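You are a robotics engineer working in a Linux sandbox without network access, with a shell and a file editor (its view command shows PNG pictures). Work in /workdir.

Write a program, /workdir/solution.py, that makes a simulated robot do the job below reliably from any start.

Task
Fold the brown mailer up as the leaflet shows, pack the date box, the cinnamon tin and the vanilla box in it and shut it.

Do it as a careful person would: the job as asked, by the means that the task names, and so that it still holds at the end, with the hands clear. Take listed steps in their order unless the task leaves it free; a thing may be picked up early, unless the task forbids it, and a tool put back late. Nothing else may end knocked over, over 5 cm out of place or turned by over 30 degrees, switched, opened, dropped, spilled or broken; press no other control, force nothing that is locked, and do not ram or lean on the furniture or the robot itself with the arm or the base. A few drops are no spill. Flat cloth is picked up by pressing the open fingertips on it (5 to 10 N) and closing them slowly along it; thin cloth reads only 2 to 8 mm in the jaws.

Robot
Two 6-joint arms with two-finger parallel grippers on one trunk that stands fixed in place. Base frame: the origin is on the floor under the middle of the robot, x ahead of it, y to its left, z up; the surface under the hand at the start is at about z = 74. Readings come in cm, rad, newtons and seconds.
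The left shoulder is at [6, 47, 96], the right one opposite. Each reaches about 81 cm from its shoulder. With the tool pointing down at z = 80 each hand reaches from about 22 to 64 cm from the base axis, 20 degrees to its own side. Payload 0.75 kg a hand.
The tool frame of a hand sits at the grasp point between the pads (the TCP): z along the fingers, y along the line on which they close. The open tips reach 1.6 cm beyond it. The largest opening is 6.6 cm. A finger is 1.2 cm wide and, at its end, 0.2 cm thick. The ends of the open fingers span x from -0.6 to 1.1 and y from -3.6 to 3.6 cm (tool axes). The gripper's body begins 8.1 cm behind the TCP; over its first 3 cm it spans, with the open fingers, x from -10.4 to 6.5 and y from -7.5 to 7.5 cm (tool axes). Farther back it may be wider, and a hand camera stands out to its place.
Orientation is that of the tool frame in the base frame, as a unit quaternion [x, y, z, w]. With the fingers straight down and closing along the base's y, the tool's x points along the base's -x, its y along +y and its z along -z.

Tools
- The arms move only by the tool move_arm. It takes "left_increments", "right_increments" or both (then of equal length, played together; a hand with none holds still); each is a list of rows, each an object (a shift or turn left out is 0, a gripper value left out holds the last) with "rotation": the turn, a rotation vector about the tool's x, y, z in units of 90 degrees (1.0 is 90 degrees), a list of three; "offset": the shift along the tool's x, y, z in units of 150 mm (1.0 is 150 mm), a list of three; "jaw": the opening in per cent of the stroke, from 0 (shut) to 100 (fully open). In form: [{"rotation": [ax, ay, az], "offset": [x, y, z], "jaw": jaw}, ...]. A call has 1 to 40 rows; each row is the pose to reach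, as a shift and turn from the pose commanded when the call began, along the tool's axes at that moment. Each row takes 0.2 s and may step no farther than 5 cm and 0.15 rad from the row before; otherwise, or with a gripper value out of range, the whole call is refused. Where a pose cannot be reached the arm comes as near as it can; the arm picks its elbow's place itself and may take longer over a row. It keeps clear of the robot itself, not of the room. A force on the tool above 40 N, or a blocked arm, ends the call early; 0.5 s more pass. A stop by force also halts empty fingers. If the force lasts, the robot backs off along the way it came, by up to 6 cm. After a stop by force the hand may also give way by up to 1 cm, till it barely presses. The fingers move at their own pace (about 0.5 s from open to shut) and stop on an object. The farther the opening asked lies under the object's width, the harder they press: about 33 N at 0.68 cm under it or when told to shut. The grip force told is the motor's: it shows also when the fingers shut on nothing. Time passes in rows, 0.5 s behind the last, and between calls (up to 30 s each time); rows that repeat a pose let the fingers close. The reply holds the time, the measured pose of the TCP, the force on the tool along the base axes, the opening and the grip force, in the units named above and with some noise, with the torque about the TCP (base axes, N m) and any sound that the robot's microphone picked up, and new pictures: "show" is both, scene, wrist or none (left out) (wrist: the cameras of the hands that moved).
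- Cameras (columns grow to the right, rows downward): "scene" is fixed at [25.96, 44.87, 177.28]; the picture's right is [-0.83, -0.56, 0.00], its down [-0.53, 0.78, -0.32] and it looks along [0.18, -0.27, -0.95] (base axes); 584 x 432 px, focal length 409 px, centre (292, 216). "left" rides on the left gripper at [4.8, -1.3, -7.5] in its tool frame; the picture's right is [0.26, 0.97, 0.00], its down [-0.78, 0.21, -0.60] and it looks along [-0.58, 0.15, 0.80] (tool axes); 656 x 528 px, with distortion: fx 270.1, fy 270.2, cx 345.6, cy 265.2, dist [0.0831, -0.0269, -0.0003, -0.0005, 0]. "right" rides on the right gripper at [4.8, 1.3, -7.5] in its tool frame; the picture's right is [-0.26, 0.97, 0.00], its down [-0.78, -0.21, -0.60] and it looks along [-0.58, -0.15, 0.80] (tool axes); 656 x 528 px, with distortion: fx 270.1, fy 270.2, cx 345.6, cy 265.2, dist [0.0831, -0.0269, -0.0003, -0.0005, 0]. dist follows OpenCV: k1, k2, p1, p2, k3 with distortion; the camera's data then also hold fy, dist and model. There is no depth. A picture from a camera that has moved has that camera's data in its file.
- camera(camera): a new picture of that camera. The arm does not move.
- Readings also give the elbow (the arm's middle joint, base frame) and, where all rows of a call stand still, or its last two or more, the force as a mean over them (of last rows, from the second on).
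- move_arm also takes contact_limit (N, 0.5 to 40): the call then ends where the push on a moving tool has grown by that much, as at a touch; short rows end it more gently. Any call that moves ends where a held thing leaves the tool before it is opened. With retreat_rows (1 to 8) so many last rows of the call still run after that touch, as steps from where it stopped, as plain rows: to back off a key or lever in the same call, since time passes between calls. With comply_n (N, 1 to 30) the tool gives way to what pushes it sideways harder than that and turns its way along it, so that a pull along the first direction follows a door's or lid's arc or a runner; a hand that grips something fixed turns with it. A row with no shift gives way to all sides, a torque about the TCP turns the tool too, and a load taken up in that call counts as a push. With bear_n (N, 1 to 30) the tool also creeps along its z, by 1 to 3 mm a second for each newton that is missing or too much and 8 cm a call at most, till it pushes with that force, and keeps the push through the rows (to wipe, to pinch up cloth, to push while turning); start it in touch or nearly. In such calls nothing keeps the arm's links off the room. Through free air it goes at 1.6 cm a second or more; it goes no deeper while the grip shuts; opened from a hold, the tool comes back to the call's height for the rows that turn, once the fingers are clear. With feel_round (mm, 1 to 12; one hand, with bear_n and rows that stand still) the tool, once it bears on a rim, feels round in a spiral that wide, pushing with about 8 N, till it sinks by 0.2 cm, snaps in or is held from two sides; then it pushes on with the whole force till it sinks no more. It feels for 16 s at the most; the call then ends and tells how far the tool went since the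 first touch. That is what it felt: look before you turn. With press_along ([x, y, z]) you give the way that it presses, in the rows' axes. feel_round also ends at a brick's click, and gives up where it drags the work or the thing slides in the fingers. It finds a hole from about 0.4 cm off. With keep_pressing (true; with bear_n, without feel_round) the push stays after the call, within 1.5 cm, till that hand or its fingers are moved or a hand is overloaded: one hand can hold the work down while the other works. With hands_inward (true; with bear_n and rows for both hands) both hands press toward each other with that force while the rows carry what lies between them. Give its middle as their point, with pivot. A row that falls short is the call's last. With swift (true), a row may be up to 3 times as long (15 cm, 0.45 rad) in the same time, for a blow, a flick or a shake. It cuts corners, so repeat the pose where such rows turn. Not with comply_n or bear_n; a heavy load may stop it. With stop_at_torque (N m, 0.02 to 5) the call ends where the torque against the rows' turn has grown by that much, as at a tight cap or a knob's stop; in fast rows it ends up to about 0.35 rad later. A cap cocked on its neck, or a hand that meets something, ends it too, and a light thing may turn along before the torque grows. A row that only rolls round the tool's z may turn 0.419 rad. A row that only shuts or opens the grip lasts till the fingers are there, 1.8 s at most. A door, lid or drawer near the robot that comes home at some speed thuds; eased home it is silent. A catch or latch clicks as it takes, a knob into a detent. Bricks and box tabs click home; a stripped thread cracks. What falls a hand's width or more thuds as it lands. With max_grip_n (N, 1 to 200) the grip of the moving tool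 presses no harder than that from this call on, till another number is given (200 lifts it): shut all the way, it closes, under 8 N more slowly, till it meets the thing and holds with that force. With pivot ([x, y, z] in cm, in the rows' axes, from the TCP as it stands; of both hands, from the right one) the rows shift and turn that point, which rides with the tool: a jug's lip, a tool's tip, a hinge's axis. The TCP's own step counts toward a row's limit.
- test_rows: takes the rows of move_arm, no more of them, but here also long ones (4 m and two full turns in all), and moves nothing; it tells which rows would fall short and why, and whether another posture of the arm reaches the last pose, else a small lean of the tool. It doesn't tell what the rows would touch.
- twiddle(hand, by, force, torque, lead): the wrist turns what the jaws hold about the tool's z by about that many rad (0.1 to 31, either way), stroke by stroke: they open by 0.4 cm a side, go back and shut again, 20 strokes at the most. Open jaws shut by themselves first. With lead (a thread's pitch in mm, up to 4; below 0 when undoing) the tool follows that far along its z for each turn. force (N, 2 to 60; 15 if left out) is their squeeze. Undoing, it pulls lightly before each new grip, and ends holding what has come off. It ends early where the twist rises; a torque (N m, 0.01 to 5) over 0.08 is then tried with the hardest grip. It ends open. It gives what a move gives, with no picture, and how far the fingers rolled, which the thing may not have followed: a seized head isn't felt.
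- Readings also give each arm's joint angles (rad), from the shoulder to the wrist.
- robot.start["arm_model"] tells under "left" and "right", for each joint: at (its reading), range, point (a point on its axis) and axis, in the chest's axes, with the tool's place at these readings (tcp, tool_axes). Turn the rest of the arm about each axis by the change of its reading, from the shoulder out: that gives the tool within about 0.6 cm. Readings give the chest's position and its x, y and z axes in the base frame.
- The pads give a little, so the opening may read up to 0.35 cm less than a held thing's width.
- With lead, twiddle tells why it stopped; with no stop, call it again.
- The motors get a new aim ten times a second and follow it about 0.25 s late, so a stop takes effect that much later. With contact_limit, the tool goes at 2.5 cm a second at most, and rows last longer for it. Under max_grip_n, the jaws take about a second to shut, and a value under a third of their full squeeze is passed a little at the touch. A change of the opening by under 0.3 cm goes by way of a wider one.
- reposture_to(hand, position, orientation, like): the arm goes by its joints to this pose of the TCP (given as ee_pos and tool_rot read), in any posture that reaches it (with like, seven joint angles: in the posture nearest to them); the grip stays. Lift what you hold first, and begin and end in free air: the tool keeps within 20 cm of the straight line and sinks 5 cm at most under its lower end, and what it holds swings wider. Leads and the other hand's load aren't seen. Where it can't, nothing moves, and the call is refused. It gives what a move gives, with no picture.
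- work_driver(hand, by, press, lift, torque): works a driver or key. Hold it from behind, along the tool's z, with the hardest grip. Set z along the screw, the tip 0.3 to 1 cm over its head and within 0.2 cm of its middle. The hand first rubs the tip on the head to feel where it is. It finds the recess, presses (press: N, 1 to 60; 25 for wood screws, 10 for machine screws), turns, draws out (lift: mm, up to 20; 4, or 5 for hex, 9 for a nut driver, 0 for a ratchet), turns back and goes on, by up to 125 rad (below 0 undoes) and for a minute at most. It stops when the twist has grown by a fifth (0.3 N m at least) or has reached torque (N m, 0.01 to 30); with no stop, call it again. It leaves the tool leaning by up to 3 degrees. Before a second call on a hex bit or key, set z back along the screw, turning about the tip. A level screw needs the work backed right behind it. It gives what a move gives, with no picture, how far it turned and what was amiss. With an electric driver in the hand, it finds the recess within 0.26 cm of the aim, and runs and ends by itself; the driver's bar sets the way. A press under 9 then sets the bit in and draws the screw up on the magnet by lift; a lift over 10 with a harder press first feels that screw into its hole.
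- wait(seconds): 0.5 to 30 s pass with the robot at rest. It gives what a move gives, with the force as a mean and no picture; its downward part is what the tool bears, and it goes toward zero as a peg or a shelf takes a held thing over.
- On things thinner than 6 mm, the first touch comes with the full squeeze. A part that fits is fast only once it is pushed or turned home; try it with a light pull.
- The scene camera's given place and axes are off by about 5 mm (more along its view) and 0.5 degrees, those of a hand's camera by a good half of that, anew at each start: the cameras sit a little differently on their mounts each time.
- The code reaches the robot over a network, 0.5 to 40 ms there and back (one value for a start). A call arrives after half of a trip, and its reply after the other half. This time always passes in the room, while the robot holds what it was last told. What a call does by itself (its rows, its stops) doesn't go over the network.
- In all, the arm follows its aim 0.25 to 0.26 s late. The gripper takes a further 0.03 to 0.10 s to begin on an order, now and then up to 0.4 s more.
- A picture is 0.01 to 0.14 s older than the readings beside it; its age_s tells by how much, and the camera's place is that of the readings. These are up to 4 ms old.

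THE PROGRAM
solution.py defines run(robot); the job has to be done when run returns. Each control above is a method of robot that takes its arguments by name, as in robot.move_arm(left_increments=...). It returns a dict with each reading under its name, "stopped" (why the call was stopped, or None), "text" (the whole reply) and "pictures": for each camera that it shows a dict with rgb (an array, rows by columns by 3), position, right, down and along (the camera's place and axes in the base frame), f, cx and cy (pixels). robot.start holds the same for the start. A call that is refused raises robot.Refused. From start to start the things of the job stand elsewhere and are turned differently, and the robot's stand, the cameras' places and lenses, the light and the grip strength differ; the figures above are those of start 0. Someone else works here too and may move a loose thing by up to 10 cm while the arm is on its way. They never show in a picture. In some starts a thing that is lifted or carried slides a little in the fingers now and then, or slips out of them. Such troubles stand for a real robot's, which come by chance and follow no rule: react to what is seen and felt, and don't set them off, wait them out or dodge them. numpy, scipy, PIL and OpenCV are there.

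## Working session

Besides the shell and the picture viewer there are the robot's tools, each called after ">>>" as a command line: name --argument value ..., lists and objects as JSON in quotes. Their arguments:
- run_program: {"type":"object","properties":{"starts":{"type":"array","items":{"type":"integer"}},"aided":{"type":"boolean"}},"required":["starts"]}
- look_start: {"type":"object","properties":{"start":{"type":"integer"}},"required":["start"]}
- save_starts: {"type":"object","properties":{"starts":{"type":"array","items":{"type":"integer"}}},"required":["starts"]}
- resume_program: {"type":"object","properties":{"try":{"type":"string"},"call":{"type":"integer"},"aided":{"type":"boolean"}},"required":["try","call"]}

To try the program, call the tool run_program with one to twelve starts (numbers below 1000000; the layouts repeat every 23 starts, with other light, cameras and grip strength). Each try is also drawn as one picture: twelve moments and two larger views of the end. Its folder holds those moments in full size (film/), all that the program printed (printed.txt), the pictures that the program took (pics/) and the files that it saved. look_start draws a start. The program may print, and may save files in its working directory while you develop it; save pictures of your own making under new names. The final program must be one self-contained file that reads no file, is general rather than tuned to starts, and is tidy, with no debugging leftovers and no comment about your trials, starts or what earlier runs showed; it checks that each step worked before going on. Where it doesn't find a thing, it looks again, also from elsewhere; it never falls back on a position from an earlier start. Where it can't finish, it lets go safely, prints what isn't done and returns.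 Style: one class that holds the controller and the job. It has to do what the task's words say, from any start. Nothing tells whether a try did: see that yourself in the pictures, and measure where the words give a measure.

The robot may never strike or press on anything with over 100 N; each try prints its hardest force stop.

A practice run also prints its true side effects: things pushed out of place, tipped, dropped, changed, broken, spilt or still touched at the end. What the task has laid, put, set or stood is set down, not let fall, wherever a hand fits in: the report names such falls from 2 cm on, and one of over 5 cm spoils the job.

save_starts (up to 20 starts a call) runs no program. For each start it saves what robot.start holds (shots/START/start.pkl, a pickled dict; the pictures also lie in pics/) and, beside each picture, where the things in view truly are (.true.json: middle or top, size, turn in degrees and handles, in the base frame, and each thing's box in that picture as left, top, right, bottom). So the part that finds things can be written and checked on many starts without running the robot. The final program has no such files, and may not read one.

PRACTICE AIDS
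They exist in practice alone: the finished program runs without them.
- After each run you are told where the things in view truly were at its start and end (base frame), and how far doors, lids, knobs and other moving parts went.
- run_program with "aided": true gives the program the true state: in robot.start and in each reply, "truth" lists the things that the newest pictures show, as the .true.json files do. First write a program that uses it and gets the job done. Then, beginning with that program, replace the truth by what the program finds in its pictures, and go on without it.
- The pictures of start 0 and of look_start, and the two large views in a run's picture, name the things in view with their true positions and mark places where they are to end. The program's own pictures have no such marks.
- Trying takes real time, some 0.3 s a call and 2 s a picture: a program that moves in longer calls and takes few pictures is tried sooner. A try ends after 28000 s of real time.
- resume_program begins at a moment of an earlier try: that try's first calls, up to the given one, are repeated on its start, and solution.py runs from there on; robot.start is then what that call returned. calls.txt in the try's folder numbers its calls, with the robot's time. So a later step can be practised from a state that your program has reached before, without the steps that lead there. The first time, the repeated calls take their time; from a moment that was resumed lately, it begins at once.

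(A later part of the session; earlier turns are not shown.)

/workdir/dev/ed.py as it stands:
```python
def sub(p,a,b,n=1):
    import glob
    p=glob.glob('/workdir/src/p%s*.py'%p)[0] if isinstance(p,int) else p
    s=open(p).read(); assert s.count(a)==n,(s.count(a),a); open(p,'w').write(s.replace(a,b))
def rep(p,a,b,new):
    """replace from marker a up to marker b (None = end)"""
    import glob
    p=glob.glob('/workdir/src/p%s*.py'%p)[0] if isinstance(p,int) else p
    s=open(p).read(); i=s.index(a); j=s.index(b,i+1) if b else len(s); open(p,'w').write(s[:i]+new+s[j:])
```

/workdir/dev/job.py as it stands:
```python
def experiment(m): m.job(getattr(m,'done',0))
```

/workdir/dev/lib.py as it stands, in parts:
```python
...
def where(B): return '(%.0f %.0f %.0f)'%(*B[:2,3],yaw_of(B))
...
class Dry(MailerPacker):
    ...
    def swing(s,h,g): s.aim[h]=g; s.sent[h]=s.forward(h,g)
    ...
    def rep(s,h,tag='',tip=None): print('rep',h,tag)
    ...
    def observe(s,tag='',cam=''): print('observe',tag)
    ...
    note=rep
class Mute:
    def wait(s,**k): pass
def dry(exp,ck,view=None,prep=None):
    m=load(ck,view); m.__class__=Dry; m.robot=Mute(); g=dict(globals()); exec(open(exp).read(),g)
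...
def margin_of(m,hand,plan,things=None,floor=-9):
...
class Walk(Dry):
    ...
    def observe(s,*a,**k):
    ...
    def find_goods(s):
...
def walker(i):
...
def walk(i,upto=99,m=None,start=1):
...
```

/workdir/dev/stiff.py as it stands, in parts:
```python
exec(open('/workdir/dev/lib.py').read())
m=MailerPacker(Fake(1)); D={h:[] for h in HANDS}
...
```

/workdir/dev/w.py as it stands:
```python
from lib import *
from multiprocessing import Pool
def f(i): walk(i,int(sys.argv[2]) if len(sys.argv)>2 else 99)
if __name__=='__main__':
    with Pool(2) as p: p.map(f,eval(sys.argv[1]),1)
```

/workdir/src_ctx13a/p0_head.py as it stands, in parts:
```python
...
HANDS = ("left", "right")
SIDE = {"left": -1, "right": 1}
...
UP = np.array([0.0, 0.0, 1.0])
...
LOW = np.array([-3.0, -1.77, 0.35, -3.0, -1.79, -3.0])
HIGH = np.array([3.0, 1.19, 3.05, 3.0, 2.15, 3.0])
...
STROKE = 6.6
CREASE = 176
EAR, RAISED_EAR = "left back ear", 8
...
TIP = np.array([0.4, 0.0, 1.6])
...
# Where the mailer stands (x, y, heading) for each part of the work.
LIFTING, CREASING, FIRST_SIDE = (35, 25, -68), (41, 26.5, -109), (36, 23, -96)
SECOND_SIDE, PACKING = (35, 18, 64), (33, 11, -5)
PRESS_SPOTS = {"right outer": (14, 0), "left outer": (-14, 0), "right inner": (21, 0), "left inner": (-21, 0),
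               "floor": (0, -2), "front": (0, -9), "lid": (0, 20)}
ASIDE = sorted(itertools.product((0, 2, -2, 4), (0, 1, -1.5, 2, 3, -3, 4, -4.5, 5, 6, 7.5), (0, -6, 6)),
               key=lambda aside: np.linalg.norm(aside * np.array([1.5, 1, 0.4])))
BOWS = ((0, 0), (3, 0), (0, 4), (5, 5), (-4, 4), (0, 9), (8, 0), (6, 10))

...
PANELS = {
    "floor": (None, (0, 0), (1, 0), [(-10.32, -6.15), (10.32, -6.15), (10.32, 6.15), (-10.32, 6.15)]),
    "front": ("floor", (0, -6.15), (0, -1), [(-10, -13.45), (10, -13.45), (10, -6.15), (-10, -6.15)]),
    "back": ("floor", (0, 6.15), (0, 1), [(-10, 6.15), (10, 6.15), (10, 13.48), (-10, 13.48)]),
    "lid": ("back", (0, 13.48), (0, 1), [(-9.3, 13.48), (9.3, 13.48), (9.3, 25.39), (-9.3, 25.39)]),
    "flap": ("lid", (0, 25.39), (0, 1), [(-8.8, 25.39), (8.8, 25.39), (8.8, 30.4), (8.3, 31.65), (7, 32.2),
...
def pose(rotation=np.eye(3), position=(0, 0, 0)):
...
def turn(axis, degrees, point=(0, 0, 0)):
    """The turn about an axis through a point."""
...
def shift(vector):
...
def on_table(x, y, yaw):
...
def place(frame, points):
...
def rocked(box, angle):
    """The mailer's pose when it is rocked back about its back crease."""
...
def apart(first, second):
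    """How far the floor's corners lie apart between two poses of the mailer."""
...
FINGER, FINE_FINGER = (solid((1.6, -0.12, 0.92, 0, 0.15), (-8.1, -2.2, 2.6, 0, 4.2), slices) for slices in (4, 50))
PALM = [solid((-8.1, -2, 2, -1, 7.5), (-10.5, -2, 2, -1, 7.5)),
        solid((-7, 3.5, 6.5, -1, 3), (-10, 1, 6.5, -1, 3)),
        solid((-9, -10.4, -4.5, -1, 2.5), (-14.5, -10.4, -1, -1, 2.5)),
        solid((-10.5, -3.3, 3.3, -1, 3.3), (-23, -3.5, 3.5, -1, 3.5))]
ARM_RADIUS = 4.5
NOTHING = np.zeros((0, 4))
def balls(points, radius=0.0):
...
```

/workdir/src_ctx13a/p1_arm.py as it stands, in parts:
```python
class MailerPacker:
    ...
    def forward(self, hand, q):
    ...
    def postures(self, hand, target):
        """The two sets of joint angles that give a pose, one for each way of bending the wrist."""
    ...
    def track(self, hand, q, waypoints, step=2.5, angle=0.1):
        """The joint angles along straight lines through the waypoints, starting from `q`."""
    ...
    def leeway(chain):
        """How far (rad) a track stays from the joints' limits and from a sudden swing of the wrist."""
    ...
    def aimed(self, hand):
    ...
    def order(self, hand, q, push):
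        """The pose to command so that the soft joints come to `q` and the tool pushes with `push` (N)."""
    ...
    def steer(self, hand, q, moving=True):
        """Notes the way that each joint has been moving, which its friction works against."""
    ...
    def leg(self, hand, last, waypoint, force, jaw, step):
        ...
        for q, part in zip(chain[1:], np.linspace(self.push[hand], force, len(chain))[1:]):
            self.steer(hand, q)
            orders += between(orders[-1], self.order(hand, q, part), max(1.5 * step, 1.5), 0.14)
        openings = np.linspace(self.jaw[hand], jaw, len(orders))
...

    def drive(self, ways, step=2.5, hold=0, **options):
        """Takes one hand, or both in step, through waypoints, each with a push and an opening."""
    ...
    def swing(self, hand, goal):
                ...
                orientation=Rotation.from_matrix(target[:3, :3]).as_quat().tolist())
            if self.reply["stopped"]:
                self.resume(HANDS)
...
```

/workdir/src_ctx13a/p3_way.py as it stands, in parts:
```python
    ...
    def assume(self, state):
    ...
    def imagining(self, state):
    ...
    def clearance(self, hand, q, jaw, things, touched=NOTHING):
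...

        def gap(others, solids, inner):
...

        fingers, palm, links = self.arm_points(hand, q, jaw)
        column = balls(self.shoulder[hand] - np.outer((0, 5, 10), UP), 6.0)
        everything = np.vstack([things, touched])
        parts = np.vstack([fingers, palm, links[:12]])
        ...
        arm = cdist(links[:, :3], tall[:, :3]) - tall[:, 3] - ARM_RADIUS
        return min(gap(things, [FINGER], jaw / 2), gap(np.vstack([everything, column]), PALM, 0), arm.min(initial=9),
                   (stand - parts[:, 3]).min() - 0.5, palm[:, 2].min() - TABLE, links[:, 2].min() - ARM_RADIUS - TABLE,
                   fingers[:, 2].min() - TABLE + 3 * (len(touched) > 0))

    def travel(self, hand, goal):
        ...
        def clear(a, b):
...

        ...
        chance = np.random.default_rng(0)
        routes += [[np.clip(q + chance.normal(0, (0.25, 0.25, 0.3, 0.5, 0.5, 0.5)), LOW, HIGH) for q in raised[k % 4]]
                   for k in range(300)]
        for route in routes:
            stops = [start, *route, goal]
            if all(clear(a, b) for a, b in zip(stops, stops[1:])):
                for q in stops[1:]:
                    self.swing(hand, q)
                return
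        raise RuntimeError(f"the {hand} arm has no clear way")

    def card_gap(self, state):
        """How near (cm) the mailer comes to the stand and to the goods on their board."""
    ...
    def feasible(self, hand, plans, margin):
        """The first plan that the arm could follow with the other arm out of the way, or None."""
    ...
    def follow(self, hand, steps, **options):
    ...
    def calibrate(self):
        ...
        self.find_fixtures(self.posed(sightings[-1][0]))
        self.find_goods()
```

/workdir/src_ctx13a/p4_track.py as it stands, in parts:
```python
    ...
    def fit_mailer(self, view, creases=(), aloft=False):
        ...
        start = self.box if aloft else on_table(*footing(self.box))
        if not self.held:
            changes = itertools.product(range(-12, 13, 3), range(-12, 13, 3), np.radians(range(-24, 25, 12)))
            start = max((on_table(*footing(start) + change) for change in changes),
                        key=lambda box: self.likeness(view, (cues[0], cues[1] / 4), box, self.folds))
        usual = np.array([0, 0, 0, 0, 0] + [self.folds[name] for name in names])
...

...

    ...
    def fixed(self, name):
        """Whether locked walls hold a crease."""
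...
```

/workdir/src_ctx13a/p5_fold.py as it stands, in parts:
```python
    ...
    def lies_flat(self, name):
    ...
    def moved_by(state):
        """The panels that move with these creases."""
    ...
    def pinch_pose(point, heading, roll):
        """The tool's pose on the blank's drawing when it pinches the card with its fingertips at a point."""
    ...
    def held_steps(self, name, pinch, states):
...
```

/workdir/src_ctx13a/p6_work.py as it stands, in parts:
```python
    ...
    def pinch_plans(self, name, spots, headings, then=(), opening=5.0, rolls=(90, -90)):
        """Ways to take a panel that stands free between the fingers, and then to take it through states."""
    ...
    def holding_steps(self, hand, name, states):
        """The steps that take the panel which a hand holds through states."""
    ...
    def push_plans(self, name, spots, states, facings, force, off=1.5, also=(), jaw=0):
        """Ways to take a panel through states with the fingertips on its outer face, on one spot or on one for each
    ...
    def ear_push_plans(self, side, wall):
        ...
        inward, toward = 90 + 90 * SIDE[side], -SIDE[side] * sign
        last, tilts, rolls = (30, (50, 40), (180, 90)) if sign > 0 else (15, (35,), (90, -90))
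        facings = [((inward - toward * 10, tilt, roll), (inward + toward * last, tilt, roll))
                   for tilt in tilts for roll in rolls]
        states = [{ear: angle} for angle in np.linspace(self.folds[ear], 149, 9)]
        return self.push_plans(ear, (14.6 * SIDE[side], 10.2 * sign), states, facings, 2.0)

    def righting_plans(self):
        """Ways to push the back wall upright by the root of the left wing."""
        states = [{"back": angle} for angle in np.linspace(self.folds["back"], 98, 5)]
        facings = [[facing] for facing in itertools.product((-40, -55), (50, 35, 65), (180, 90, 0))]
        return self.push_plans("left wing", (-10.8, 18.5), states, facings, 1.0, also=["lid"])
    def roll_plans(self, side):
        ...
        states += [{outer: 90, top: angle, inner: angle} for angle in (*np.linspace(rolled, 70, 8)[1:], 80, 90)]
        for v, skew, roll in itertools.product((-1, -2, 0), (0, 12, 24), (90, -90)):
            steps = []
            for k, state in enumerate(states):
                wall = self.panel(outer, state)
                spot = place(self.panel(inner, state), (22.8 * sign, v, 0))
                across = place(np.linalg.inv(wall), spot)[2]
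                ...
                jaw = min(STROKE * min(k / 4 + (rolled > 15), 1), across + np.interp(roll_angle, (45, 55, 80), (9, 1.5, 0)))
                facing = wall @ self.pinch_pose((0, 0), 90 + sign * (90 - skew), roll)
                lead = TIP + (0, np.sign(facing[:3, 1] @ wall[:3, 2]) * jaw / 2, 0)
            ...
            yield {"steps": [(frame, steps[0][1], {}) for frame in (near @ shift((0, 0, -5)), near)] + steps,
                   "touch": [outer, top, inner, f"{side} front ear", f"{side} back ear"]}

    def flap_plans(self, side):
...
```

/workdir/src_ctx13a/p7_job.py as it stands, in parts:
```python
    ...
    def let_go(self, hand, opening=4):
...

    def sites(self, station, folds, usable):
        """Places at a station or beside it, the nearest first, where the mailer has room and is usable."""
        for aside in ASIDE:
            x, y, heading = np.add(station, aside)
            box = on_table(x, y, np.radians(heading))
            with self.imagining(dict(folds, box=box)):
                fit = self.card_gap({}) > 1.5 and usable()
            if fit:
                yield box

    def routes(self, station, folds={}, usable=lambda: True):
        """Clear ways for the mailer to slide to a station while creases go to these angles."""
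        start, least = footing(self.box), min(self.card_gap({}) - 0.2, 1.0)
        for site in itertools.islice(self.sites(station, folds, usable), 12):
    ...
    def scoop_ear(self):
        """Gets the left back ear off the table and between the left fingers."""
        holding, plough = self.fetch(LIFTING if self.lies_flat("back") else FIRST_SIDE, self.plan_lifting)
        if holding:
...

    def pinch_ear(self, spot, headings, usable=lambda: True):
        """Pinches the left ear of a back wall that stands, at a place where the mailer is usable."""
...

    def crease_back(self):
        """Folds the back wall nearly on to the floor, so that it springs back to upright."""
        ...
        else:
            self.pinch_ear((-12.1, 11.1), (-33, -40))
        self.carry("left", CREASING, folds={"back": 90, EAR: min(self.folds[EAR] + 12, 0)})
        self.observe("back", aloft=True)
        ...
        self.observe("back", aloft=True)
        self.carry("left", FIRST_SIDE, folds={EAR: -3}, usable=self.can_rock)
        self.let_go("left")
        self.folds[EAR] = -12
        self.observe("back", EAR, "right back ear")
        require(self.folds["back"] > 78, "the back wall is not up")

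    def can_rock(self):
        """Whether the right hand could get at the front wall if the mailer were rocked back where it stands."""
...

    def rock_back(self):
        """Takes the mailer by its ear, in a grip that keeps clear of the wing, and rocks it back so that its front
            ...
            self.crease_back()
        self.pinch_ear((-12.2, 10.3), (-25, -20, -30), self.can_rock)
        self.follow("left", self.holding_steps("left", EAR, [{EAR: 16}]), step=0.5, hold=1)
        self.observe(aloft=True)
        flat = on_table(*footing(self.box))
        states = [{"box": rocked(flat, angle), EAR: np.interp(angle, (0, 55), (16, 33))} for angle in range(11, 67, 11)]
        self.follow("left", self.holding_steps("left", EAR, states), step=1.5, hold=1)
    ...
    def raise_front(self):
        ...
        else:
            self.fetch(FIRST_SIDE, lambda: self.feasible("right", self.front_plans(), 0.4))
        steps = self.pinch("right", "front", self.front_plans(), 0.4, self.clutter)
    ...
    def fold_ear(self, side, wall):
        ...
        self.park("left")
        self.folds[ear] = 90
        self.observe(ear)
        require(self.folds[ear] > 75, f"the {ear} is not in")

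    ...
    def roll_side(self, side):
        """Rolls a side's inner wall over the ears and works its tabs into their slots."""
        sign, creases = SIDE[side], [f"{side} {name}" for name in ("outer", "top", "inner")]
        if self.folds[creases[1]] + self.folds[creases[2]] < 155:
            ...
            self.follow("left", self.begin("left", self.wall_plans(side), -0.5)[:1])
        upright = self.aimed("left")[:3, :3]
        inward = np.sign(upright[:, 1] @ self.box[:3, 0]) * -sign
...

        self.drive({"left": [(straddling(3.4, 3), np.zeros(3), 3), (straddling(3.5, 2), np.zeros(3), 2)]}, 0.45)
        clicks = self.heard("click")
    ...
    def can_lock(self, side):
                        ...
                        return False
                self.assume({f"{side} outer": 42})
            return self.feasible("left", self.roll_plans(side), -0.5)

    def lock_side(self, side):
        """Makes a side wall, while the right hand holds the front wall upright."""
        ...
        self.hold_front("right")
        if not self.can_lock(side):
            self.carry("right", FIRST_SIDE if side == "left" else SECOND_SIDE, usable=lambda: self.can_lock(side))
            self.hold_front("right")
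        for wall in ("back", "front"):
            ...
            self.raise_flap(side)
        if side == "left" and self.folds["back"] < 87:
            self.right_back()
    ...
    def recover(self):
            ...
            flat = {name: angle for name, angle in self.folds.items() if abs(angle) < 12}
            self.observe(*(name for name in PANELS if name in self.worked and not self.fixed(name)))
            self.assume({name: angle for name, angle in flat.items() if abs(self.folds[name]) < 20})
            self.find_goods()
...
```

```bash
cd /workdir/dev; cat > t31.py <<'E'
from ed import *
# stations
sub(0,'''LIFTING, CREASING, FIRST_SIDE = (35, 25, -68), (41, 26.5, -109), (36, 23, -96)
SECOND_SIDE, PACKING = (35, 18, 64), (33, 11, -5)
''','''LIFTING, CREASING, ROCKING = (35, 25, -68), (41, 26.5, -109), (35.5, 23, -97)
FIRST_SIDE, SECOND_SIDE, PACKING = (37, 23, -94), (35, 18, 64), (33, 11, -5)
''')
sub(0,'BOWS = (','SLIPS = ((0, 0, 0), (0.7, 1.2, -4), (0.3, 1.2, 4))\nBOWS = (')
# swing
rep(1,'''            self.steer(hand, q)
            self.sent[hand] = target''','''            if self.reply["stopped"]:''','''            before = self.aim[hand], self.way[hand]
            self.steer(hand, q)
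            target = self.order(hand, q, np.zeros(3))
            try:
                self.reply = self.robot.reposture_to(
                    hand=hand, position=target[:3, 3].tolist(), like=np.insert(q, 2, 0).tolist(),
                    orientation=Rotation.from_matrix(target[:3, :3]).as_quat().tolist())
            except self.robot.Refused:
                self.aim[hand], self.way[hand] = before
                raise
            self.sent[hand] = target
''')
sub(3,'''        routes += [[np.clip(q + chance.normal(0, (0.25, 0.25, 0.3, 0.5, 0.5, 0.5)), LOW, HIGH) for q in raised[k % 4]]
                   for k in range(300)]
        for route in routes:
            stops = [start, *route, goal]
            if all(clear(a, b) for a, b in zip(stops, stops[1:])):
                for q in stops[1:]:
                    self.swing(hand, q)
                return
''','''        routes += [[np.clip(q + chance.normal(0, (0.25, 0.25, 0.3, 0.5, 0.5, 0.5)), LOW + 0.1, HIGH - 0.1)
                    for q in raised[k % 4]] for k in range(300)]
        for route in routes:
            stops = [self.aim[hand], *route, goal]
            if all(q[1] > -0.85 for q in route) and all(clear(a, b) for a, b in zip(stops, stops[1:])):
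                with contextlib.suppress(self.robot.Refused):
                    for q in stops[1:]:
                        self.swing(hand, q)
                    return
''')
sub(3,'''        column = balls(self.shoulder[hand] - np.outer((0, 5, 10), UP), 6.0)
''','''        body = balls(self.shoulder[hand] - np.outer((0, 5, 10), UP), BODY_RADIUS)
''')
sub(3,'''        return min(gap(things, [FINGER], jaw / 2), gap(np.vstack([everything, column]), PALM, 0), arm.min(initial=9),
''','''        return min(gap(things, [FINGER], jaw / 2), gap(everything, PALM, 0), 5 * gap(body, PALM, 0), arm.min(initial=9),
''')
sub(0,'ARM_RADIUS = 4.5','ARM_RADIUS, BODY_RADIUS = 4.5, 11.5')
# ear push
sub(6,'''        last, tilts, rolls = (30, (50, 40), (180, 90)) if sign > 0 else (15, (35,), (90, -90))
        facings = [((inward - toward * 10, tilt, roll), (inward + toward * last, tilt, roll))
                   for tilt in tilts for roll in rolls]
''','''        last, tilt, rolls = (30, 50, (180, 90)) if sign > 0 else (15, 35, (90, -90))
        facings = [((inward - toward * 10, tilt, roll), (inward + toward * last, tilt, roll)) for roll in rolls]
''')
sub(6,'np.linspace(self.folds["back"], 98, 5)','np.linspace(self.folds["back"], 94, 5)')
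# roll
sub(6,'''        for v, skew, roll in itertools.product((-1, -2, 0), (0, 12, 24), (90, -90)):
''','''        touch = [outer, top, inner, f"{side} front ear", f"{side} back ear"]
        for skew in (12, 16, 9):
''')
sub(6,'(22.8 * sign, v, 0)','(22.8 * sign, ROLL_AT, 0)')
sub(6,'90 + sign * (90 - skew), roll)','90 + sign * (90 - skew), -90)')
sub(6,'''                   "touch": [outer, top, inner, f"{side} front ear", f"{side} back ear"]}
''','''                   "touch": touch, "avoid": [name for name in PANELS if name not in touch + self.moved_by(["lid"])],
                   "later": [self.straddling(side, steps[-1][0], 3.6, 0.9, lean) for lean in (4, -17)]}

    def straddling(self, side, upright, height, gap, lean=0):
        """The tool's pose, leaning from an upright one, with a side wall between fingers that are this far apart."""
        sign, foot = SIDE[side], place(self.box, (10.47 * SIDE[side], ROLL_AT, height))
        inward = -sign * np.sign(upright[:3, 1] @ self.box[:3, 0])
        return turn(self.box[:3, 1], sign * lean, foot) @ pose(upright[:3, :3], foot) @ shift((0, inward * gap / 2, 0) - TIP)
''')
sub(0,'CREASE = 176','CREASE, ROLL_AT = 176, -1.5')
rep(7,'''        upright = self.aimed("left")[:3, :3]''','''        self.drive({"left": [(straddling(3.4''','''        straddling = functools.partial(self.straddling, side, self.aimed("left"))
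''')
sub(7,'''        sign, creases = SIDE[side], [f"{side} {name}" for name in ("outer", "top", "inner")]''','''        creases = [f"{side} {name}" for name in ("outer", "top", "inner")]''')
# sites
rep(7,'    def sites(','    def routes(','''    def sites(self, station, folds, usable):
        """Places at a station or beside it where the mailer has room and is usable, the nearest first. Those where
        it may also slip a little come before the others."""
        def fits(spot, room):
            with self.imagining(dict(folds, box=on_table(*spot[:2], np.radians(spot[2])))):
                return self.card_gap({}) > room and usable()

        for (room, slips), aside in itertools.product(((2.0, SLIPS), (1.3, SLIPS[:1])), ASIDE):
            x, y, heading = spot = np.add(station, aside)
            if all(fits(spot + slip, room) for slip in slips):
                yield on_table(x, y, np.radians(heading))

''')
sub(7,'LIFTING if self.lies_flat("back") else FIRST_SIDE','LIFTING if self.lies_flat("back") else ROCKING')
rep(7,'    def pinch_ear(','    def crease_back(','''    def ear_pinch(self, spot, headings):
        """A plan for pinching the left ear of a back wall that stands."""
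        return self.feasible("left", self.pinch_plans(EAR, [spot], headings, rolls=[-90]), 0.3)

''')
sub(7,'''            self.pinch_ear((-12.1, 11.1), (-33, -40))
''','''            self.pinch("left", EAR, [self.fetch(ROCKING, lambda: self.ear_pinch((-12.1, 11.1), (-33, -40)))], 0.3)
''')
sub(7,'''        self.carry("left", FIRST_SIDE, folds={EAR: -3}, usable=self.can_rock)
        self.let_go("left")
        self.folds[EAR] = -12
        self.observe("back", EAR, "right back ear")
''','''        self.carry("left", ROCKING, folds={EAR: -7}, usable=self.plan_rocking)
        self.let_go("left")
        self.folds[EAR] = -14
        self.observe("back", EAR, "right back ear", "left wing")
''')
rep(7,'    def can_rock(','    def rock_back(','''    def plan_rocking(self):
        """A plan for pinching the ear clear of the wing, if the right hand could get at the front wall once the
        mailer is rocked back by it. The mailer swings round a little as it rises."""
        swung = self.box @ turn(UP, 7, (-12, 6.15, 0))
        with self.imagining({"box": rocked(swung, 44), "back": 74, "right back ear": -15}):
            fit = self.card_gap({}) > 0 and self.feasible("right", self.front_plans(), 0.6)
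        return fit and self.ear_pinch((-12.2, 10.3), (-25, -20, -30))

''')
sub(7,'''        self.pinch_ear((-12.2, 10.3), (-25, -20, -30), self.can_rock)
        self.follow("left", self.holding_steps("left", EAR, [{EAR: 16}]), step=0.5, hold=1)
''','''        self.pinch("left", EAR, [self.fetch(ROCKING, self.plan_rocking)], 0.3)
        self.follow("left", self.holding_steps("left", EAR, [{EAR: 9}]), step=0.5, hold=1)
''')
sub(7,'np.interp(angle, (0, 55), (16, 33))','np.interp(angle, (0, 55), (9, 33))')
sub(7,'self.fetch(FIRST_SIDE, lambda: self.feasible("right"','self.fetch(ROCKING, lambda: self.feasible("right"')
sub(7,'''        self.folds[ear] = 90
        self.observe(ear)
''','''        self.folds[ear] = 90
        self.observe(ear, f"{side} wing")
''')
sub(7,'''        if not self.can_lock(side):
            self.carry("right", FIRST_SIDE if side == "left" else SECOND_SIDE, usable=lambda: self.can_lock(side))
''','''        station = FIRST_SIDE if side == "left" else SECOND_SIDE
        if not (self.stands_at(station) and self.can_lock(side)):
            self.carry("right", station, usable=lambda: self.can_lock(side))
''')
sub(7,'self.folds["back"] < 87','self.folds["back"] < 84')
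sub(7,'''            self.observe(*(name for name in PANELS if name in self.worked and not self.fixed(name)))
''','''            hidden = [f"{side} {wall} ear" for side in HANDS for wall in ("back", "front") if self.folds[f"{side} outer"] > 60]
            self.observe(*(name for name in PANELS if name in self.worked and name not in hidden and not self.fixed(name)))
''')
sub(7,'''            self.find_goods()

    def job''','''            if not self.held:
                self.find_goods()

    def job''')
sub('/workdir/dev/lib.py','class Mute:\n','class Mute:\n    Refused=KeyError\n')
E
python3 t31.py; cat > map1.py <<'E'
from lib import *
from multiprocessing import Pool
M=walker(1); M.clutter=NOTHING
def rock(p):
    m=M; m.assume({**{n:0 for n in PANELS},'box':on_table(p[0],p[1],np.radians(p[2])),'back':93,EAR:-10,'right back ear':-40})
    return '.' if m.plan_rocking() else 'R' if m.ear_pinch((-12.2,10.3),(-25,-20,-30)) else 'L'
def side(p):
    m=M; flat=on_table(p[0],p[1],np.radians(p[2])); m.assume({**{n:0 for n in PANELS},'box':flat,'back':76,'front':90,EAR:5,'right back ear':-15})
    r=m.feasible('right',[{'steps':m.held_steps('front',m.pinch_pose((8.2,-10.9),135,roll),[{},{'box':shift(3.5*UP)@flat}]),'touch':['front','right front ear']} for roll in (90,-90)],0.2)
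    if not r: return 'R'
    if not m.feasible('left',m.ear_push_plans('left','back'),-0.7): return 'b'
    m.assume({EAR:90,'back':80})
    if not m.feasible('left',m.ear_push_plans('left','front'),-0.7): return 'f'
    m.assume({'left front ear':90})
    with m.imagining({'box':rocked(flat,11),'front':82}):
        if not m.feasible('left',m.flap_plans('left'),0.3): return 's'
    m.assume({'left outer':42})
    if not m.feasible('left',m.righting_plans(),0): return 'u'
    if not m.feasible('left',m.roll_plans('left'),-0.5): return 'r'
    return '.'
if __name__=='__main__':
    f=eval(sys.argv[1]); X=range(32,47,2); Y=range(32,15,-2); W=range(-110,-74,5)
    pts=[(x,y,w) for w in W for y in Y for x in X]
    with Pool(2) as p: R=dict(zip(pts,p.map(f,pts,8)))
    print('    '+'  '.join('%-8d'%w for w in W))
    for y in Y: print('%2d  '%y+'  '.join(''.join(R[x,y,w] for x in X) for w in W))
E
export OMP_NUM_THREADS=1; time python3 map1.py side; time python3 map1.py rock
```

```text
    -110      -105      -100      -95       -90       -85       -80       -75     
32  RRRRRRRR  RRRRRRRR  RRRRRRRR  RRRRRRRR  RRRRRRRR  RRRRRRRR  RRRRRRRR  RRRRRRRR
30  RRRRRRRR  R.RRRRRR  ff.RRRRR  ff.RRRRR  fffRRRRR  ffRRRRRR  bRRRRRRR  RRRRRRRR
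28  RR.uRRRR  R...uRRR  ff...RRR  ff...RRR  fff..RRR  ffffRRRR  bffRRRRR  bbRRRRRR
26  RR.uubbR  R...uubR  ff...uuR  ff....uR  ffff..RR  fffff.RR  bbfffRRR  bbbfRRRR
24  RR.uubbb  R...uubb  ff...uub  fff...uu  ffff...u  fffff..R  bbffffRR  bbbffRRR
22  RR.uubbb  R...uubb  ff...uuu  fff...uu  ffff...u  bffff...  bbfffff.  bbbfffRR
20  RR.uubbb  R...uubb  ff...uuu  fff...uu  ffff...u  ffffff..  bbfffff.  bbbfffff
18  RR.uubbb  R..uuubb  ff..uuuu  fff..uuu  ffff...u  bfffff..  bfffffff  bbbfffff
16  RRuuubbb  RR.uuubb  ff..uuuu  fff..uuu  fffff.uu  ffffff..  bbffffff  bbffffff
    -110      -105      -100      -95       -90       -85       -80       -75     
32  RRRRRLLL  RR.RRRLL  RRRRRRRL  RRRRRRRR  RRRRRRRR  RRRRRRRR  RRRRRRRR  RRRRRRRR
30  RR...LLL  RR.RRRLL  R..RRRRL  ..RRRRRR  .RRRRRRR  .RRRRRRR  RRRRRRRR  RRRRRRRR
28  R....LLL  .....RLL  ......RR  ....RRRR  .R..RRRR  ...RRRRR  ..RRRRRR  RRRRRRRR
26  R....LLL  .......L  ......RR  ....RRRR  ......RR  ....RRRR  ...RRRRR  ..RRRRRR
24  R.....LL  .......L  ......RR  ........  .......R  ......RR  ....RRRR  ...RRRRR
22  R.....LL  .......L  ........  ........  ........  .......R  .....RRR  ....RRRR
20  R.....LL  .......L  ........  ........  ........  ........  ......RR  .....RRR
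18  R.....LL  .......L  ........  ........  ........  ........  .......R  ......RR
16  R.....LL  .......L  ........  ........  ........  ........  ........  .......R
real	0m34.323s
user	1m5.497s
sys	0m0.186s

real	0m18.813s
user	0m35.751s
sys	0m0.167s
```

```bash
cd /workdir/dev; cat > t30.py <<'E'
from lib import *
m=walker(1); m.clutter=NOTHING
def colgap(hand,q):
    frame=m.forward(hand,q); col=balls(m.shoulder[hand]-np.outer((0,5,10),UP),0.)
    local=(col[:,:3]-frame[:3,3])@frame[:3,:3]; local[:,1]=np.abs(local[:,1])
    return min(((pl[:,:3]@local.T+pl[:,3:]).max(0)).min() for _,pl in PALM)
for p in ((36,23,-95),(38,24,-88),(39,23,-97)):
    m.assume({**{n:0 for n in PANELS},'box':on_table(p[0],p[1],np.radians(p[2])),'back':85,'front':90,EAR:90})
    ear='left front ear'; states=[{ear:a} for a in np.linspace(0,149,9)]
    for f in ((10,35,-15,35),(10,25,-15,35),(0,35,-15,35),(-5,30,-15,35)):
      for roll in (90,-90,0,180):
        plan=next(m.push_plans(ear,(-14.6,-10.2),states,[((f[0],f[1],roll),(f[2],f[3],roll))],2.0))
        path=[s[0] for s in plan['steps']]
        ch=max((m.track('left',q,path,99,9)[1:] for q in m.postures('left',path[0])),key=m.leeway)
        if m.leeway(ch)>0: print(p,f,roll,'lee %.2f'%m.leeway(ch),np.round([colgap('left',q) for q in ch[:6]],1),'%.1f'%margin_of(m,'left',plan,NOTHING)[0])
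E
OMP_NUM_THREADS=1 python3 t30.py
```

```text
(36, 23, -95) (10, 35, -15, 35) 90 lee 0.44 [11.1 11.1 12.5 14.6 16.4 17.9] -1.9
(36, 23, -95) (10, 35, -15, 35) -90 lee 0.46 [15.8 15.8 17.2 19.4 21.5 23.1] -1.8
(36, 23, -95) (10, 35, -15, 35) 0 lee 0.45 [14.4 14.4 15.9 18.1 20.1 21.7] 0.1
(36, 23, -95) (10, 35, -15, 35) 180 lee 0.46 [14.4 14.4 15.9 18.1 20.1 21.7] 0.1
(36, 23, -95) (10, 25, -15, 35) 90 lee 0.44 [11.  11.  12.5 14.5 16.2 17.7] -2.3
(36, 23, -95) (10, 25, -15, 35) -90 lee 0.47 [15.7 15.7 17.1 19.3 21.4 23.1] -1.9
(36, 23, -95) (10, 25, -15, 35) 0 lee 0.45 [14.3 14.3 15.7 17.9 20.  21.7] 0.2
(36, 23, -95) (10, 25, -15, 35) 180 lee 0.45 [14.3 14.3 15.8 18.  20.  21.7] 0.1
(36, 23, -95) (0, 35, -15, 35) 90 lee 0.51 [12.5 12.5 14.  15.9 17.7 19.2] 1.2
(36, 23, -95) (0, 35, -15, 35) -90 lee 0.52 [17.2 17.2 18.7 20.5 22.3 23.9] -1.9
(36, 23, -95) (0, 35, -15, 35) 0 lee 0.51 [15.8 15.8 17.3 19.2 21.  22.5] -0.0
(36, 23, -95) (0, 35, -15, 35) 180 lee 0.51 [15.8 15.8 17.3 19.2 21.  22.5] -0.2
(36, 23, -95) (-5, 30, -15, 35) 90 lee 0.52 [13.  13.  14.5 16.2 17.9 19.4] 1.0
(36, 23, -95) (-5, 30, -15, 35) -90 lee 0.53 [17.6 17.6 19.1 20.8 22.5 24.1] -1.8
(36, 23, -95) (-5, 30, -15, 35) 0 lee 0.51 [16.2 16.2 17.7 19.4 21.2 22.7] -0.1
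(36, 23, -95) (-5, 30, -15, 35) 180 lee 0.52 [16.2 16.2 17.7 19.4 21.2 22.7] -0.3
(38, 24, -88) (10, 35, -15, 35) 90 lee 0.39 [ 9.8  9.8 10.8 12.7 14.6 16.2] -8.3
(38, 24, -88) (10, 35, -15, 35) -90 lee 0.42 [14.5 14.5 16.  18.3 20.5 22.3] -1.8
(38, 24, -88) (10, 35, -15, 35) 0 lee 0.41 [13.1 13.1 14.6 16.9 19.1 20.9] 0.1
(38, 24, -88) (10, 35, -15, 35) 180 lee 0.41 [13.1 13.1 14.6 16.9 19.1 20.9] 0.1
(38, 24, -88) (10, 25, -15, 35) 90 lee 0.41 [ 9.8  9.8 10.8 12.8 14.7 16.2] -8.7
(38, 24, -88) (10, 25, -15, 35) -90 lee 0.43 [14.4 14.4 15.9 18.2 20.4 22.3] -1.9
(38, 24, -88) (10, 25, -15, 35) 0 lee 0.42 [13.  13.  14.5 16.8 19.  20.9] 0.2
(38, 24, -88) (10, 25, -15, 35) 180 lee 0.42 [13.  13.  14.5 16.8 19.  20.9] 0.1
(38, 24, -88) (0, 35, -15, 35) 90 lee 0.47 [11.7 11.7 13.2 15.2 16.9 18.2] 1.2
(38, 24, -88) (0, 35, -15, 35) -90 lee 0.48 [16.4 16.4 17.9 19.8 21.7 23.4] -1.9
(38, 24, -88) (0, 35, -15, 35) 0 lee 0.48 [15.  15.  16.5 18.5 20.3 22. ] -0.0
(38, 24, -88) (0, 35, -15, 35) 180 lee 0.48 [15.  15.  16.5 18.5 20.4 22. ] -0.2
(38, 24, -88) (-5, 30, -15, 35) 90 lee 0.49 [12.4 12.4 13.9 15.7 17.5 18.9] 1.0
(38, 24, -88) (-5, 30, -15, 35) -90 lee 0.51 [17.  17.  18.5 20.3 22.1 23.7] -1.8
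(38, 24, -88) (-5, 30, -15, 35) 0 lee 0.50 [15.7 15.7 17.1 18.9 20.7 22.3] -0.1
(38, 24, -88) (-5, 30, -15, 35) 180 lee 0.51 [15.6 15.6 17.1 18.9 20.8 22.4] -0.3
(39, 23, -97) (10, 35, -15, 35) 90 lee 0.51 [15.  14.8 15.8 17.9 19.8 21.3] 1.3
(39, 23, -97) (10, 35, -15, 35) -90 lee 0.52 [19.7 19.7 21.1 23.3 25.3 26.9] -1.8
(39, 23, -97) (10, 35, -15, 35) 0 lee 0.52 [18.3 18.3 19.8 21.9 23.9 25.4] 0.1
(39, 23, -97) (10, 35, -15, 35) 180 lee 0.51 [18.3 18.3 19.8 21.9 23.9 25.4] 0.1
(39, 23, -97) (10, 25, -15, 35) 90 lee 0.49 [14.9 14.7 15.7 17.7 19.5 21. ] 1.3
(39, 23, -97) (10, 25, -15, 35) -90 lee 0.53 [19.6 19.6 21.  23.2 25.1 26.8] -1.9
(39, 23, -97) (10, 25, -15, 35) 0 lee 0.53 [18.2 18.2 19.7 21.8 23.8 25.4] 0.2
(39, 23, -97) (10, 25, -15, 35) 180 lee 0.53 [18.2 18.2 19.7 21.8 23.8 25.4] 0.1
(39, 23, -97) (0, 35, -15, 35) 90 lee 0.55 [16.3 16.3 17.8 19.6 21.3 22.7] 1.2
(39, 23, -97) (0, 35, -15, 35) -90 lee 0.55 [20.9 20.9 22.4 24.2 25.9 27.4] -1.9
(39, 23, -97) (0, 35, -15, 35) 0 lee 0.55 [19.5 19.5 21.  22.8 24.6 26. ] -0.0
(39, 23, -97) (0, 35, -15, 35) 180 lee 0.55 [19.5 19.5 21.  22.8 24.6 26. ] -0.2
(39, 23, -97) (-5, 30, -15, 35) 90 lee 0.54 [16.5 16.5 18.  19.7 21.4 22.8] 1.0
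(39, 23, -97) (-5, 30, -15, 35) -90 lee 0.54 [21.2 21.2 22.6 24.3 26.  27.5] -1.8
(39, 23, -97) (-5, 30, -15, 35) 0 lee 0.54 [19.8 19.8 21.3 22.9 24.6 26.1] -0.1
(39, 23, -97) (-5, 30, -15, 35) 180 lee 0.54 [19.8 19.8 21.3 22.9 24.7 26.2] -0.3
```

```bash
cd /workdir/dev; cat > t31.py <<'E'
from ed import *
sub(6,'''        last, tilt, rolls = (30, 50, (180, 90)) if sign > 0 else (15, 35, (90, -90))
        facings = [((inward - toward * 10, tilt, roll), (inward + toward * last, tilt, roll)) for roll in rolls]
''','''        last, tilt, rolls = (30, 50, (180, 90)) if sign > 0 else (15, 35, (90, -90))
        facings = [((inward - toward * first, tilt, roll), (inward + toward * last, tilt, roll))
                   for roll in rolls for first in (10, -3)]
''')
sub(7,'''                self.assume({f"{side} outer": 42})
            return self.feasible("left", self.roll_plans(side), -0.5)
''','''                self.assume({f"{side} outer": 42})
            return (self.feasible("left", self.roll_plans(side), -0.5)
                    and (side == "right" or self.feasible("left", self.righting_plans(), 0.2)))
''')
E
python3 t31.py; OMP_NUM_THREADS=1 python3 map1.py side
```

```text
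    -110      -105      -100      -95       -90       -85       -80       -75     
32  RRRRRRRR  RRRRRRRR  RRRRRRRR  RRRRRRRR  RRRRRRRR  RRRRRRRR  RRRRRRRR  RRRRRRRR
30  RRRRRRRR  R.RRRRRR  ff.RRRRR  ff.RRRRR  fffRRRRR  ffRRRRRR  bRRRRRRR  RRRRRRRR
28  RR.uRRRR  R...uRRR  ff...RRR  ff...RRR  fff..RRR  ffffRRRR  bffRRRRR  bbRRRRRR
26  RR.uuuuR  R...uuuR  f....uuR  ff....uR  fff...RR  ffff..RR  bbfffRRR  bbbfRRRR
24  RR.uuuub  R...uuuu  f....uuu  ff....uu  fff....u  ffff...R  bbfff.RR  bbbffRRR
22  RR.uuuub  R...uuuu  f....uuu  ff....uu  fff....u  bfff....  bbfff...  bbbfffRR
20  RR.uuuub  R...uuuu  f....uuu  ff....uu  fff....u  ffff....  bbfff...  bbbffff.
18  RR.uuuub  R..uuuuu  ....uuuu  f....uuu  fff....u  bfff....  bffff...  bbbffff.
16  RRuuuuub  RR.uuuuu  ....uuuu  f....uuu  fff...uu  ffff....  bbfff...  bbfffffr
```

```bash
cd /workdir/dev; cat > t31.py <<'E'
from ed import *
sub(0,'(35.5, 23, -97)','(35.5, 23, -100)')
sub(0,'(37, 23, -94)','(38.5, 23, -96)')
E
python3 t31.py; time OMP_NUM_THREADS=1 python3 w.py "range(23)" 2>&1 | cut -c1-220
```

```text
 0 (35 30 -91) | (36 28 -106) 2s | (36 29 -96) 5s | (35 18 64) 2s | 4 1s | 5 1s | (33 12 -5) 2s | 7 1s | 8 1s | 9 1s
 1 (35 20 -80) | (36 23 -100) 1s | (38 23 -90) 8s | (35 20 64) 7s | 4 0s | 5 1s | (33 11 -5) 1s | 7 1s | 8 0s | 9 1s
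 2 (40 23 -66) | (36 23 -100) 1s | (38 23 -90) 9s | (35 20 64) 7s | 4 0s | 5 1s | (33 11 -5) 1s | 7 1s | 8 0s | 9 1s
 3 (28 23 -86) | (36 23 -100) 2s | (38 22 -90) 11s | (35 16 64) 10s | 4 1s | 5 1s | (33 11 -5) 2s | 7 2s | 8 0s | 9 1s
 5 (36 29 -66) | (36 23 -106) 3s | (38 27 -90) 7s | (35 20 64) 7s | 4 0s | 5 1s | (33 11 -5) 1s | 7 0s | 8 1s | 9 2s
 4 (31 14 -74) | (36 20 -100) 3s | (38 23 -90) 7s | (35 15 70) 23s | 4 0s | 5 1s | (33 11 -5) 2s | 7 1s | 8 0s | 9 2s
 7 (27 32 -93) | (36 29 -100) 3s | (36 29 -96) 7s | (35 18 64) 2s | 4 0s | 5 1s | (33 11 -5) 1s | 7 1s | 8 1s | 9 1s
 6 (40 24 -69) | (36 23 -100) 2s | (38 23 -90) 8s | (35 20 64) 8s | 4 1s | 5 1s | (33 11 -5) 1s | 7 0s | 8 1s | 9 2s
 8 (32 18 -90) | (36 23 -100) 2s | (38 23 -90) 9s | (35 20 64) 6s | 4 0s | 5 1s | (33 11 -5) 1s | 7 1s | 8 0s | 9 2s
 9 (38 32 -92) | (36 27 -94) 2s | (38 27 -90) 4s | (35 20 64) 8s | 4 1s | 5 1s | (33 11 -5) 2s | 7 1s | 8 0s | 9 2s
10 (44 27 -57) | (36 23 -100) 6s | (38 23 -90) 5s | (35 20 64) 8s | 4 1s | 5 1s | (33 11 -5) 1s | 7 0s | 8 1s | 9 2s
11 (32 25 -60) | (36 25 -100) 2s | (38 24 -90) 10s | (35 20 64) 8s | 4 0s | 5 1s | (33 11 -5) 1s | 7 1s | 8 0s | 9 1s
13 (38 11 -59) | (36 23 -100) 2s | (38 23 -90) 6s | (35 20 64) 9s | 4 0s | 5 1s | (33 11 -5) 1s | 7 0s | 8 1s | 9 2s
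12 (34 25 -87) | (36 24 -100) 2s | (38 24 -90) 8s | (35 20 64) 8s | 4 0s | 5 1s | (33 11 -5) 1s | 7 0s | 8 1s | 9 2s
14 (34 20 -79) | (36 23 -100) 2s | (38 23 -90) 8s | (35 20 64) 7s | 4 0s | 5 1s | (33 11 -5) 1s | 7 1s | 8 1s | 9 2s
15 (44 28 -32) | (36 24 -100) 8s | (38 23 -90) 8s | (35 20 64) 7s | 4 0s | 5 1s | (33 11 -5) 1s | 7 1s | 8 0s | 9 2s
16 (34 32 -114) | (36 24 -106) 4s | (36 29 -96) 7s | (35 18 64) 3s | 4 1s | 5 1s | (33 12 -5) 1s | 7 1s | 8 0s | 9 1s
17 (38 22 -66) | (36 23 -100) 2s | (38 23 -90) 8s | (35 20 64) 8s | 4 0s | 5 1s | (33 11 -5) 2s | 7 1s | 8 1s | 9 2s
18 (34 29 -57) | (36 23 -100) 2s | (38 23 -90) 8s | (35 20 64) 8s | 4 0s | 5 1s | (33 11 -5) 2s | 7 1s | 8 1s | 9 1s
19 (38 29 -90) | (36 26 -106) 2s | (38 26 -90) 6s | (35 20 64) 9s | 4 1s | 5 1s | (33 11 -5) 2s | 7 1s | 8 0s | 9 1s
20 (41 30 -54) | (36 23 -100) 4s | (38 23 -90) 7s | (35 20 64) 8s | 4 0s | 5 1s | (33 11 -5) 1s | 7 1s | 8 1s | 9 1s
21 (50 31 6) | (36 26 -106) 2s | (38 27 -90) 6s | (35 20 64) 9s | 4 1s | 5 1s | (33 11 -5) 1s | 7 1s | 8 1s | 9 2s
22 (33 22 -86) | (36 23 -100) 2s | (38 23 -90) 8s | (35 20 64) 8s | 4 1s | 5 1s | (33 11 -5) 2s | 7 1s | 8 0s | 9 1s
real	4m34.854s
user	8m48.824s
sys	0m0.473s
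```

```bash
cd /workdir/dev; cat > t30.py <<'E'
from lib import *
m=walker(1); walk(1,3,m); m.bring_to(SECOND_SIDE); m.hold_front('right'); print(where(m.box),{k:round(v) for k,v in m.folds.items() if v})
def parts(side):
  with m.imagining({}):
    o=[]
    for wall in ('back','front'):
        o.append(bool(m.feasible('left',m.ear_push_plans(side,wall),-0.7))); m.assume({f'{side} {wall} ear':90})
    with m.imagining({"box": rocked(m.box, 11), "front": 82}): o.append(bool(m.feasible("left", m.flap_plans(side), 0.3)))
    m.assume({f"{side} outer": 42}); o.append(bool(m.feasible('left',m.roll_plans(side),-0.5)))
    if side=='left': o.append(bool(m.feasible("left", m.righting_plans(), 0.2)))
    return ''.join('.X'[not x] for x in o)
for y in (22,20,18,16,14):
    o=''
    for w in (52,58,64,70,76):
        for x in (33,35,37,39):
            with m.imagining({'box':on_table(x,y,np.radians(w))}): o+=parts('right')+' '
        o+='| '
    print(y,o)
m=walker(1); walk(1,2,m); m.raise_front(); m.hold_front('right'); print(where(m.box),{k:round(v) for k,v in m.folds.items() if v})
for y in (24.2,23):
    o=''
    for w in (-104,-100,-96,-92,-88):
        for x in (37,38.5,39.2):
            with m.imagining({'box':on_table(x,y,np.radians(w))}): o+=parts('left')+' '
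        o+='| '
    print(y,o)
E
OMP_NUM_THREADS=1 python3 t30.py
```

```text
 1 (35 20 -80) | (36 23 -100) 1s | (38 23 -90) 9s
(35 20 64) {'front': 90, 'back': 88, 'left front ear': 90, 'left back ear': 90, 'left outer': 90, 'left top': 80, 'left inner': 100, 'right back ear': -15}
22 .... .... ...X ..XX | .... .... .... ..XX | .... .... .... .... | .... .... .... .... | .... .... .... .... | 
20 .... .... ...X ...X | .... .... .... ...X | .... .... .... .... | .... .... .... .... | .... .... .... .... | 
18 .... .... ...X ...X | .... .... .... ...X | .... .... .... .... | .... .... .... .... | .... .... .... .... | 
16 .... .... ...X ...X | .... .... .... ...X | .... .... .... .... | .... .... .... .... | .... .... .... .... | 
14 .... .... ...X ...X | .... .... .... ...X | .... .... .... .... | .... .... .... .... | .... .... .... .... | 
 1 (35 20 -80) | (36 23 -100) 2s
(36 23 -100) {'front': 90, 'back': 71, 'left back ear': 5, 'right back ear': -15}
24.2 ....X ....X ....X | ..... ....X ....X | ..... ..... ..... | ..... ..... ..... | ..... ..... ..... | 
23 ....X ....X ....X | ..... ....X ....X | ..... ..... ..... | ..... ..... ..... | ..... ..... ..... | 
```

```bash
cd /workdir/dev; cat > t30.py <<'E'
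from lib import *
m=walker(1); m.clutter=NOTHING
for p in ((39.2,24,-100),(41,24,-100),(38.5,23,-96)):
  m.assume({**{n:0 for n in PANELS},'box':on_table(p[0],p[1],np.radians(p[2])),'back':72,'front':90,EAR:90,'left front ear':90,'left outer':42})
  states = [{"back": angle} for angle in np.linspace(72, 94, 5)]
  o=''
  for f in itertools.product((-25,-40,-55),(35,50,65),(180,90,0)):
    plan=next(m.push_plans("left wing", (-10.8, 18.5), states, [[f]], 1.0, also=["lid"]))
    a=margin_of(m,'left',plan,NOTHING)
    if a[0]>-1: o+=' %s %.1f %.2f;'%(f,*a)
  print(p,o)
E
OMP_NUM_THREADS=1 python3 t30.py
```

```text
(39.2, 24, -100)  (-25, 35, 180) 1.2 0.21; (-25, 35, 90) 0.5 0.26; (-25, 35, 0) 0.4 0.23; (-25, 50, 90) 2.7 0.06;
(41, 24, -100)  (-25, 35, 90) 0.5 0.10;
(38.5, 23, -96)  (-25, 35, 180) 1.2 0.34; (-25, 35, 90) 0.5 0.38; (-25, 35, 0) 0.4 0.36; (-25, 50, 180) 2.7 0.19; (-25, 50, 90) 2.7 0.24; (-25, 50, 0) 2.5 0.21; (-25, 65, 90) 2.4 0.07; (-25, 65, 0) 1.4 0.04; (-40, 35, 180) 0.7 0.19; (-40, 35, 90) 0.3 0.23; (-40, 35, 0) 0.2 0.22;
```

```bash
cd /workdir/dev; cat > t31.py <<'E'
from ed import *
sub(6,'itertools.product((-40, -55), (50, 35, 65), (180, 90, 0))','itertools.product((-40, -25), (50, 35), (180, 90))')
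E
python3 t31.py; OMP_NUM_THREADS=1 python3 w.py "(1,5,0,21)" 3 2>&1 | cut -c1-220; cd ..; python3 dev/build.py dev/job.py
```

```text
 5 (36 29 -66) | (36 23 -106) 2s | (38 27 -96) 5s
 1 (35 20 -80) | (36 23 -100) 1s | (38 23 -96) 7s
 0 (35 30 -91) | (36 28 -106) 2s | (36 29 -96) 5s
21 (50 31 6) | (36 26 -106) 3s | (38 27 -96) 5s
```

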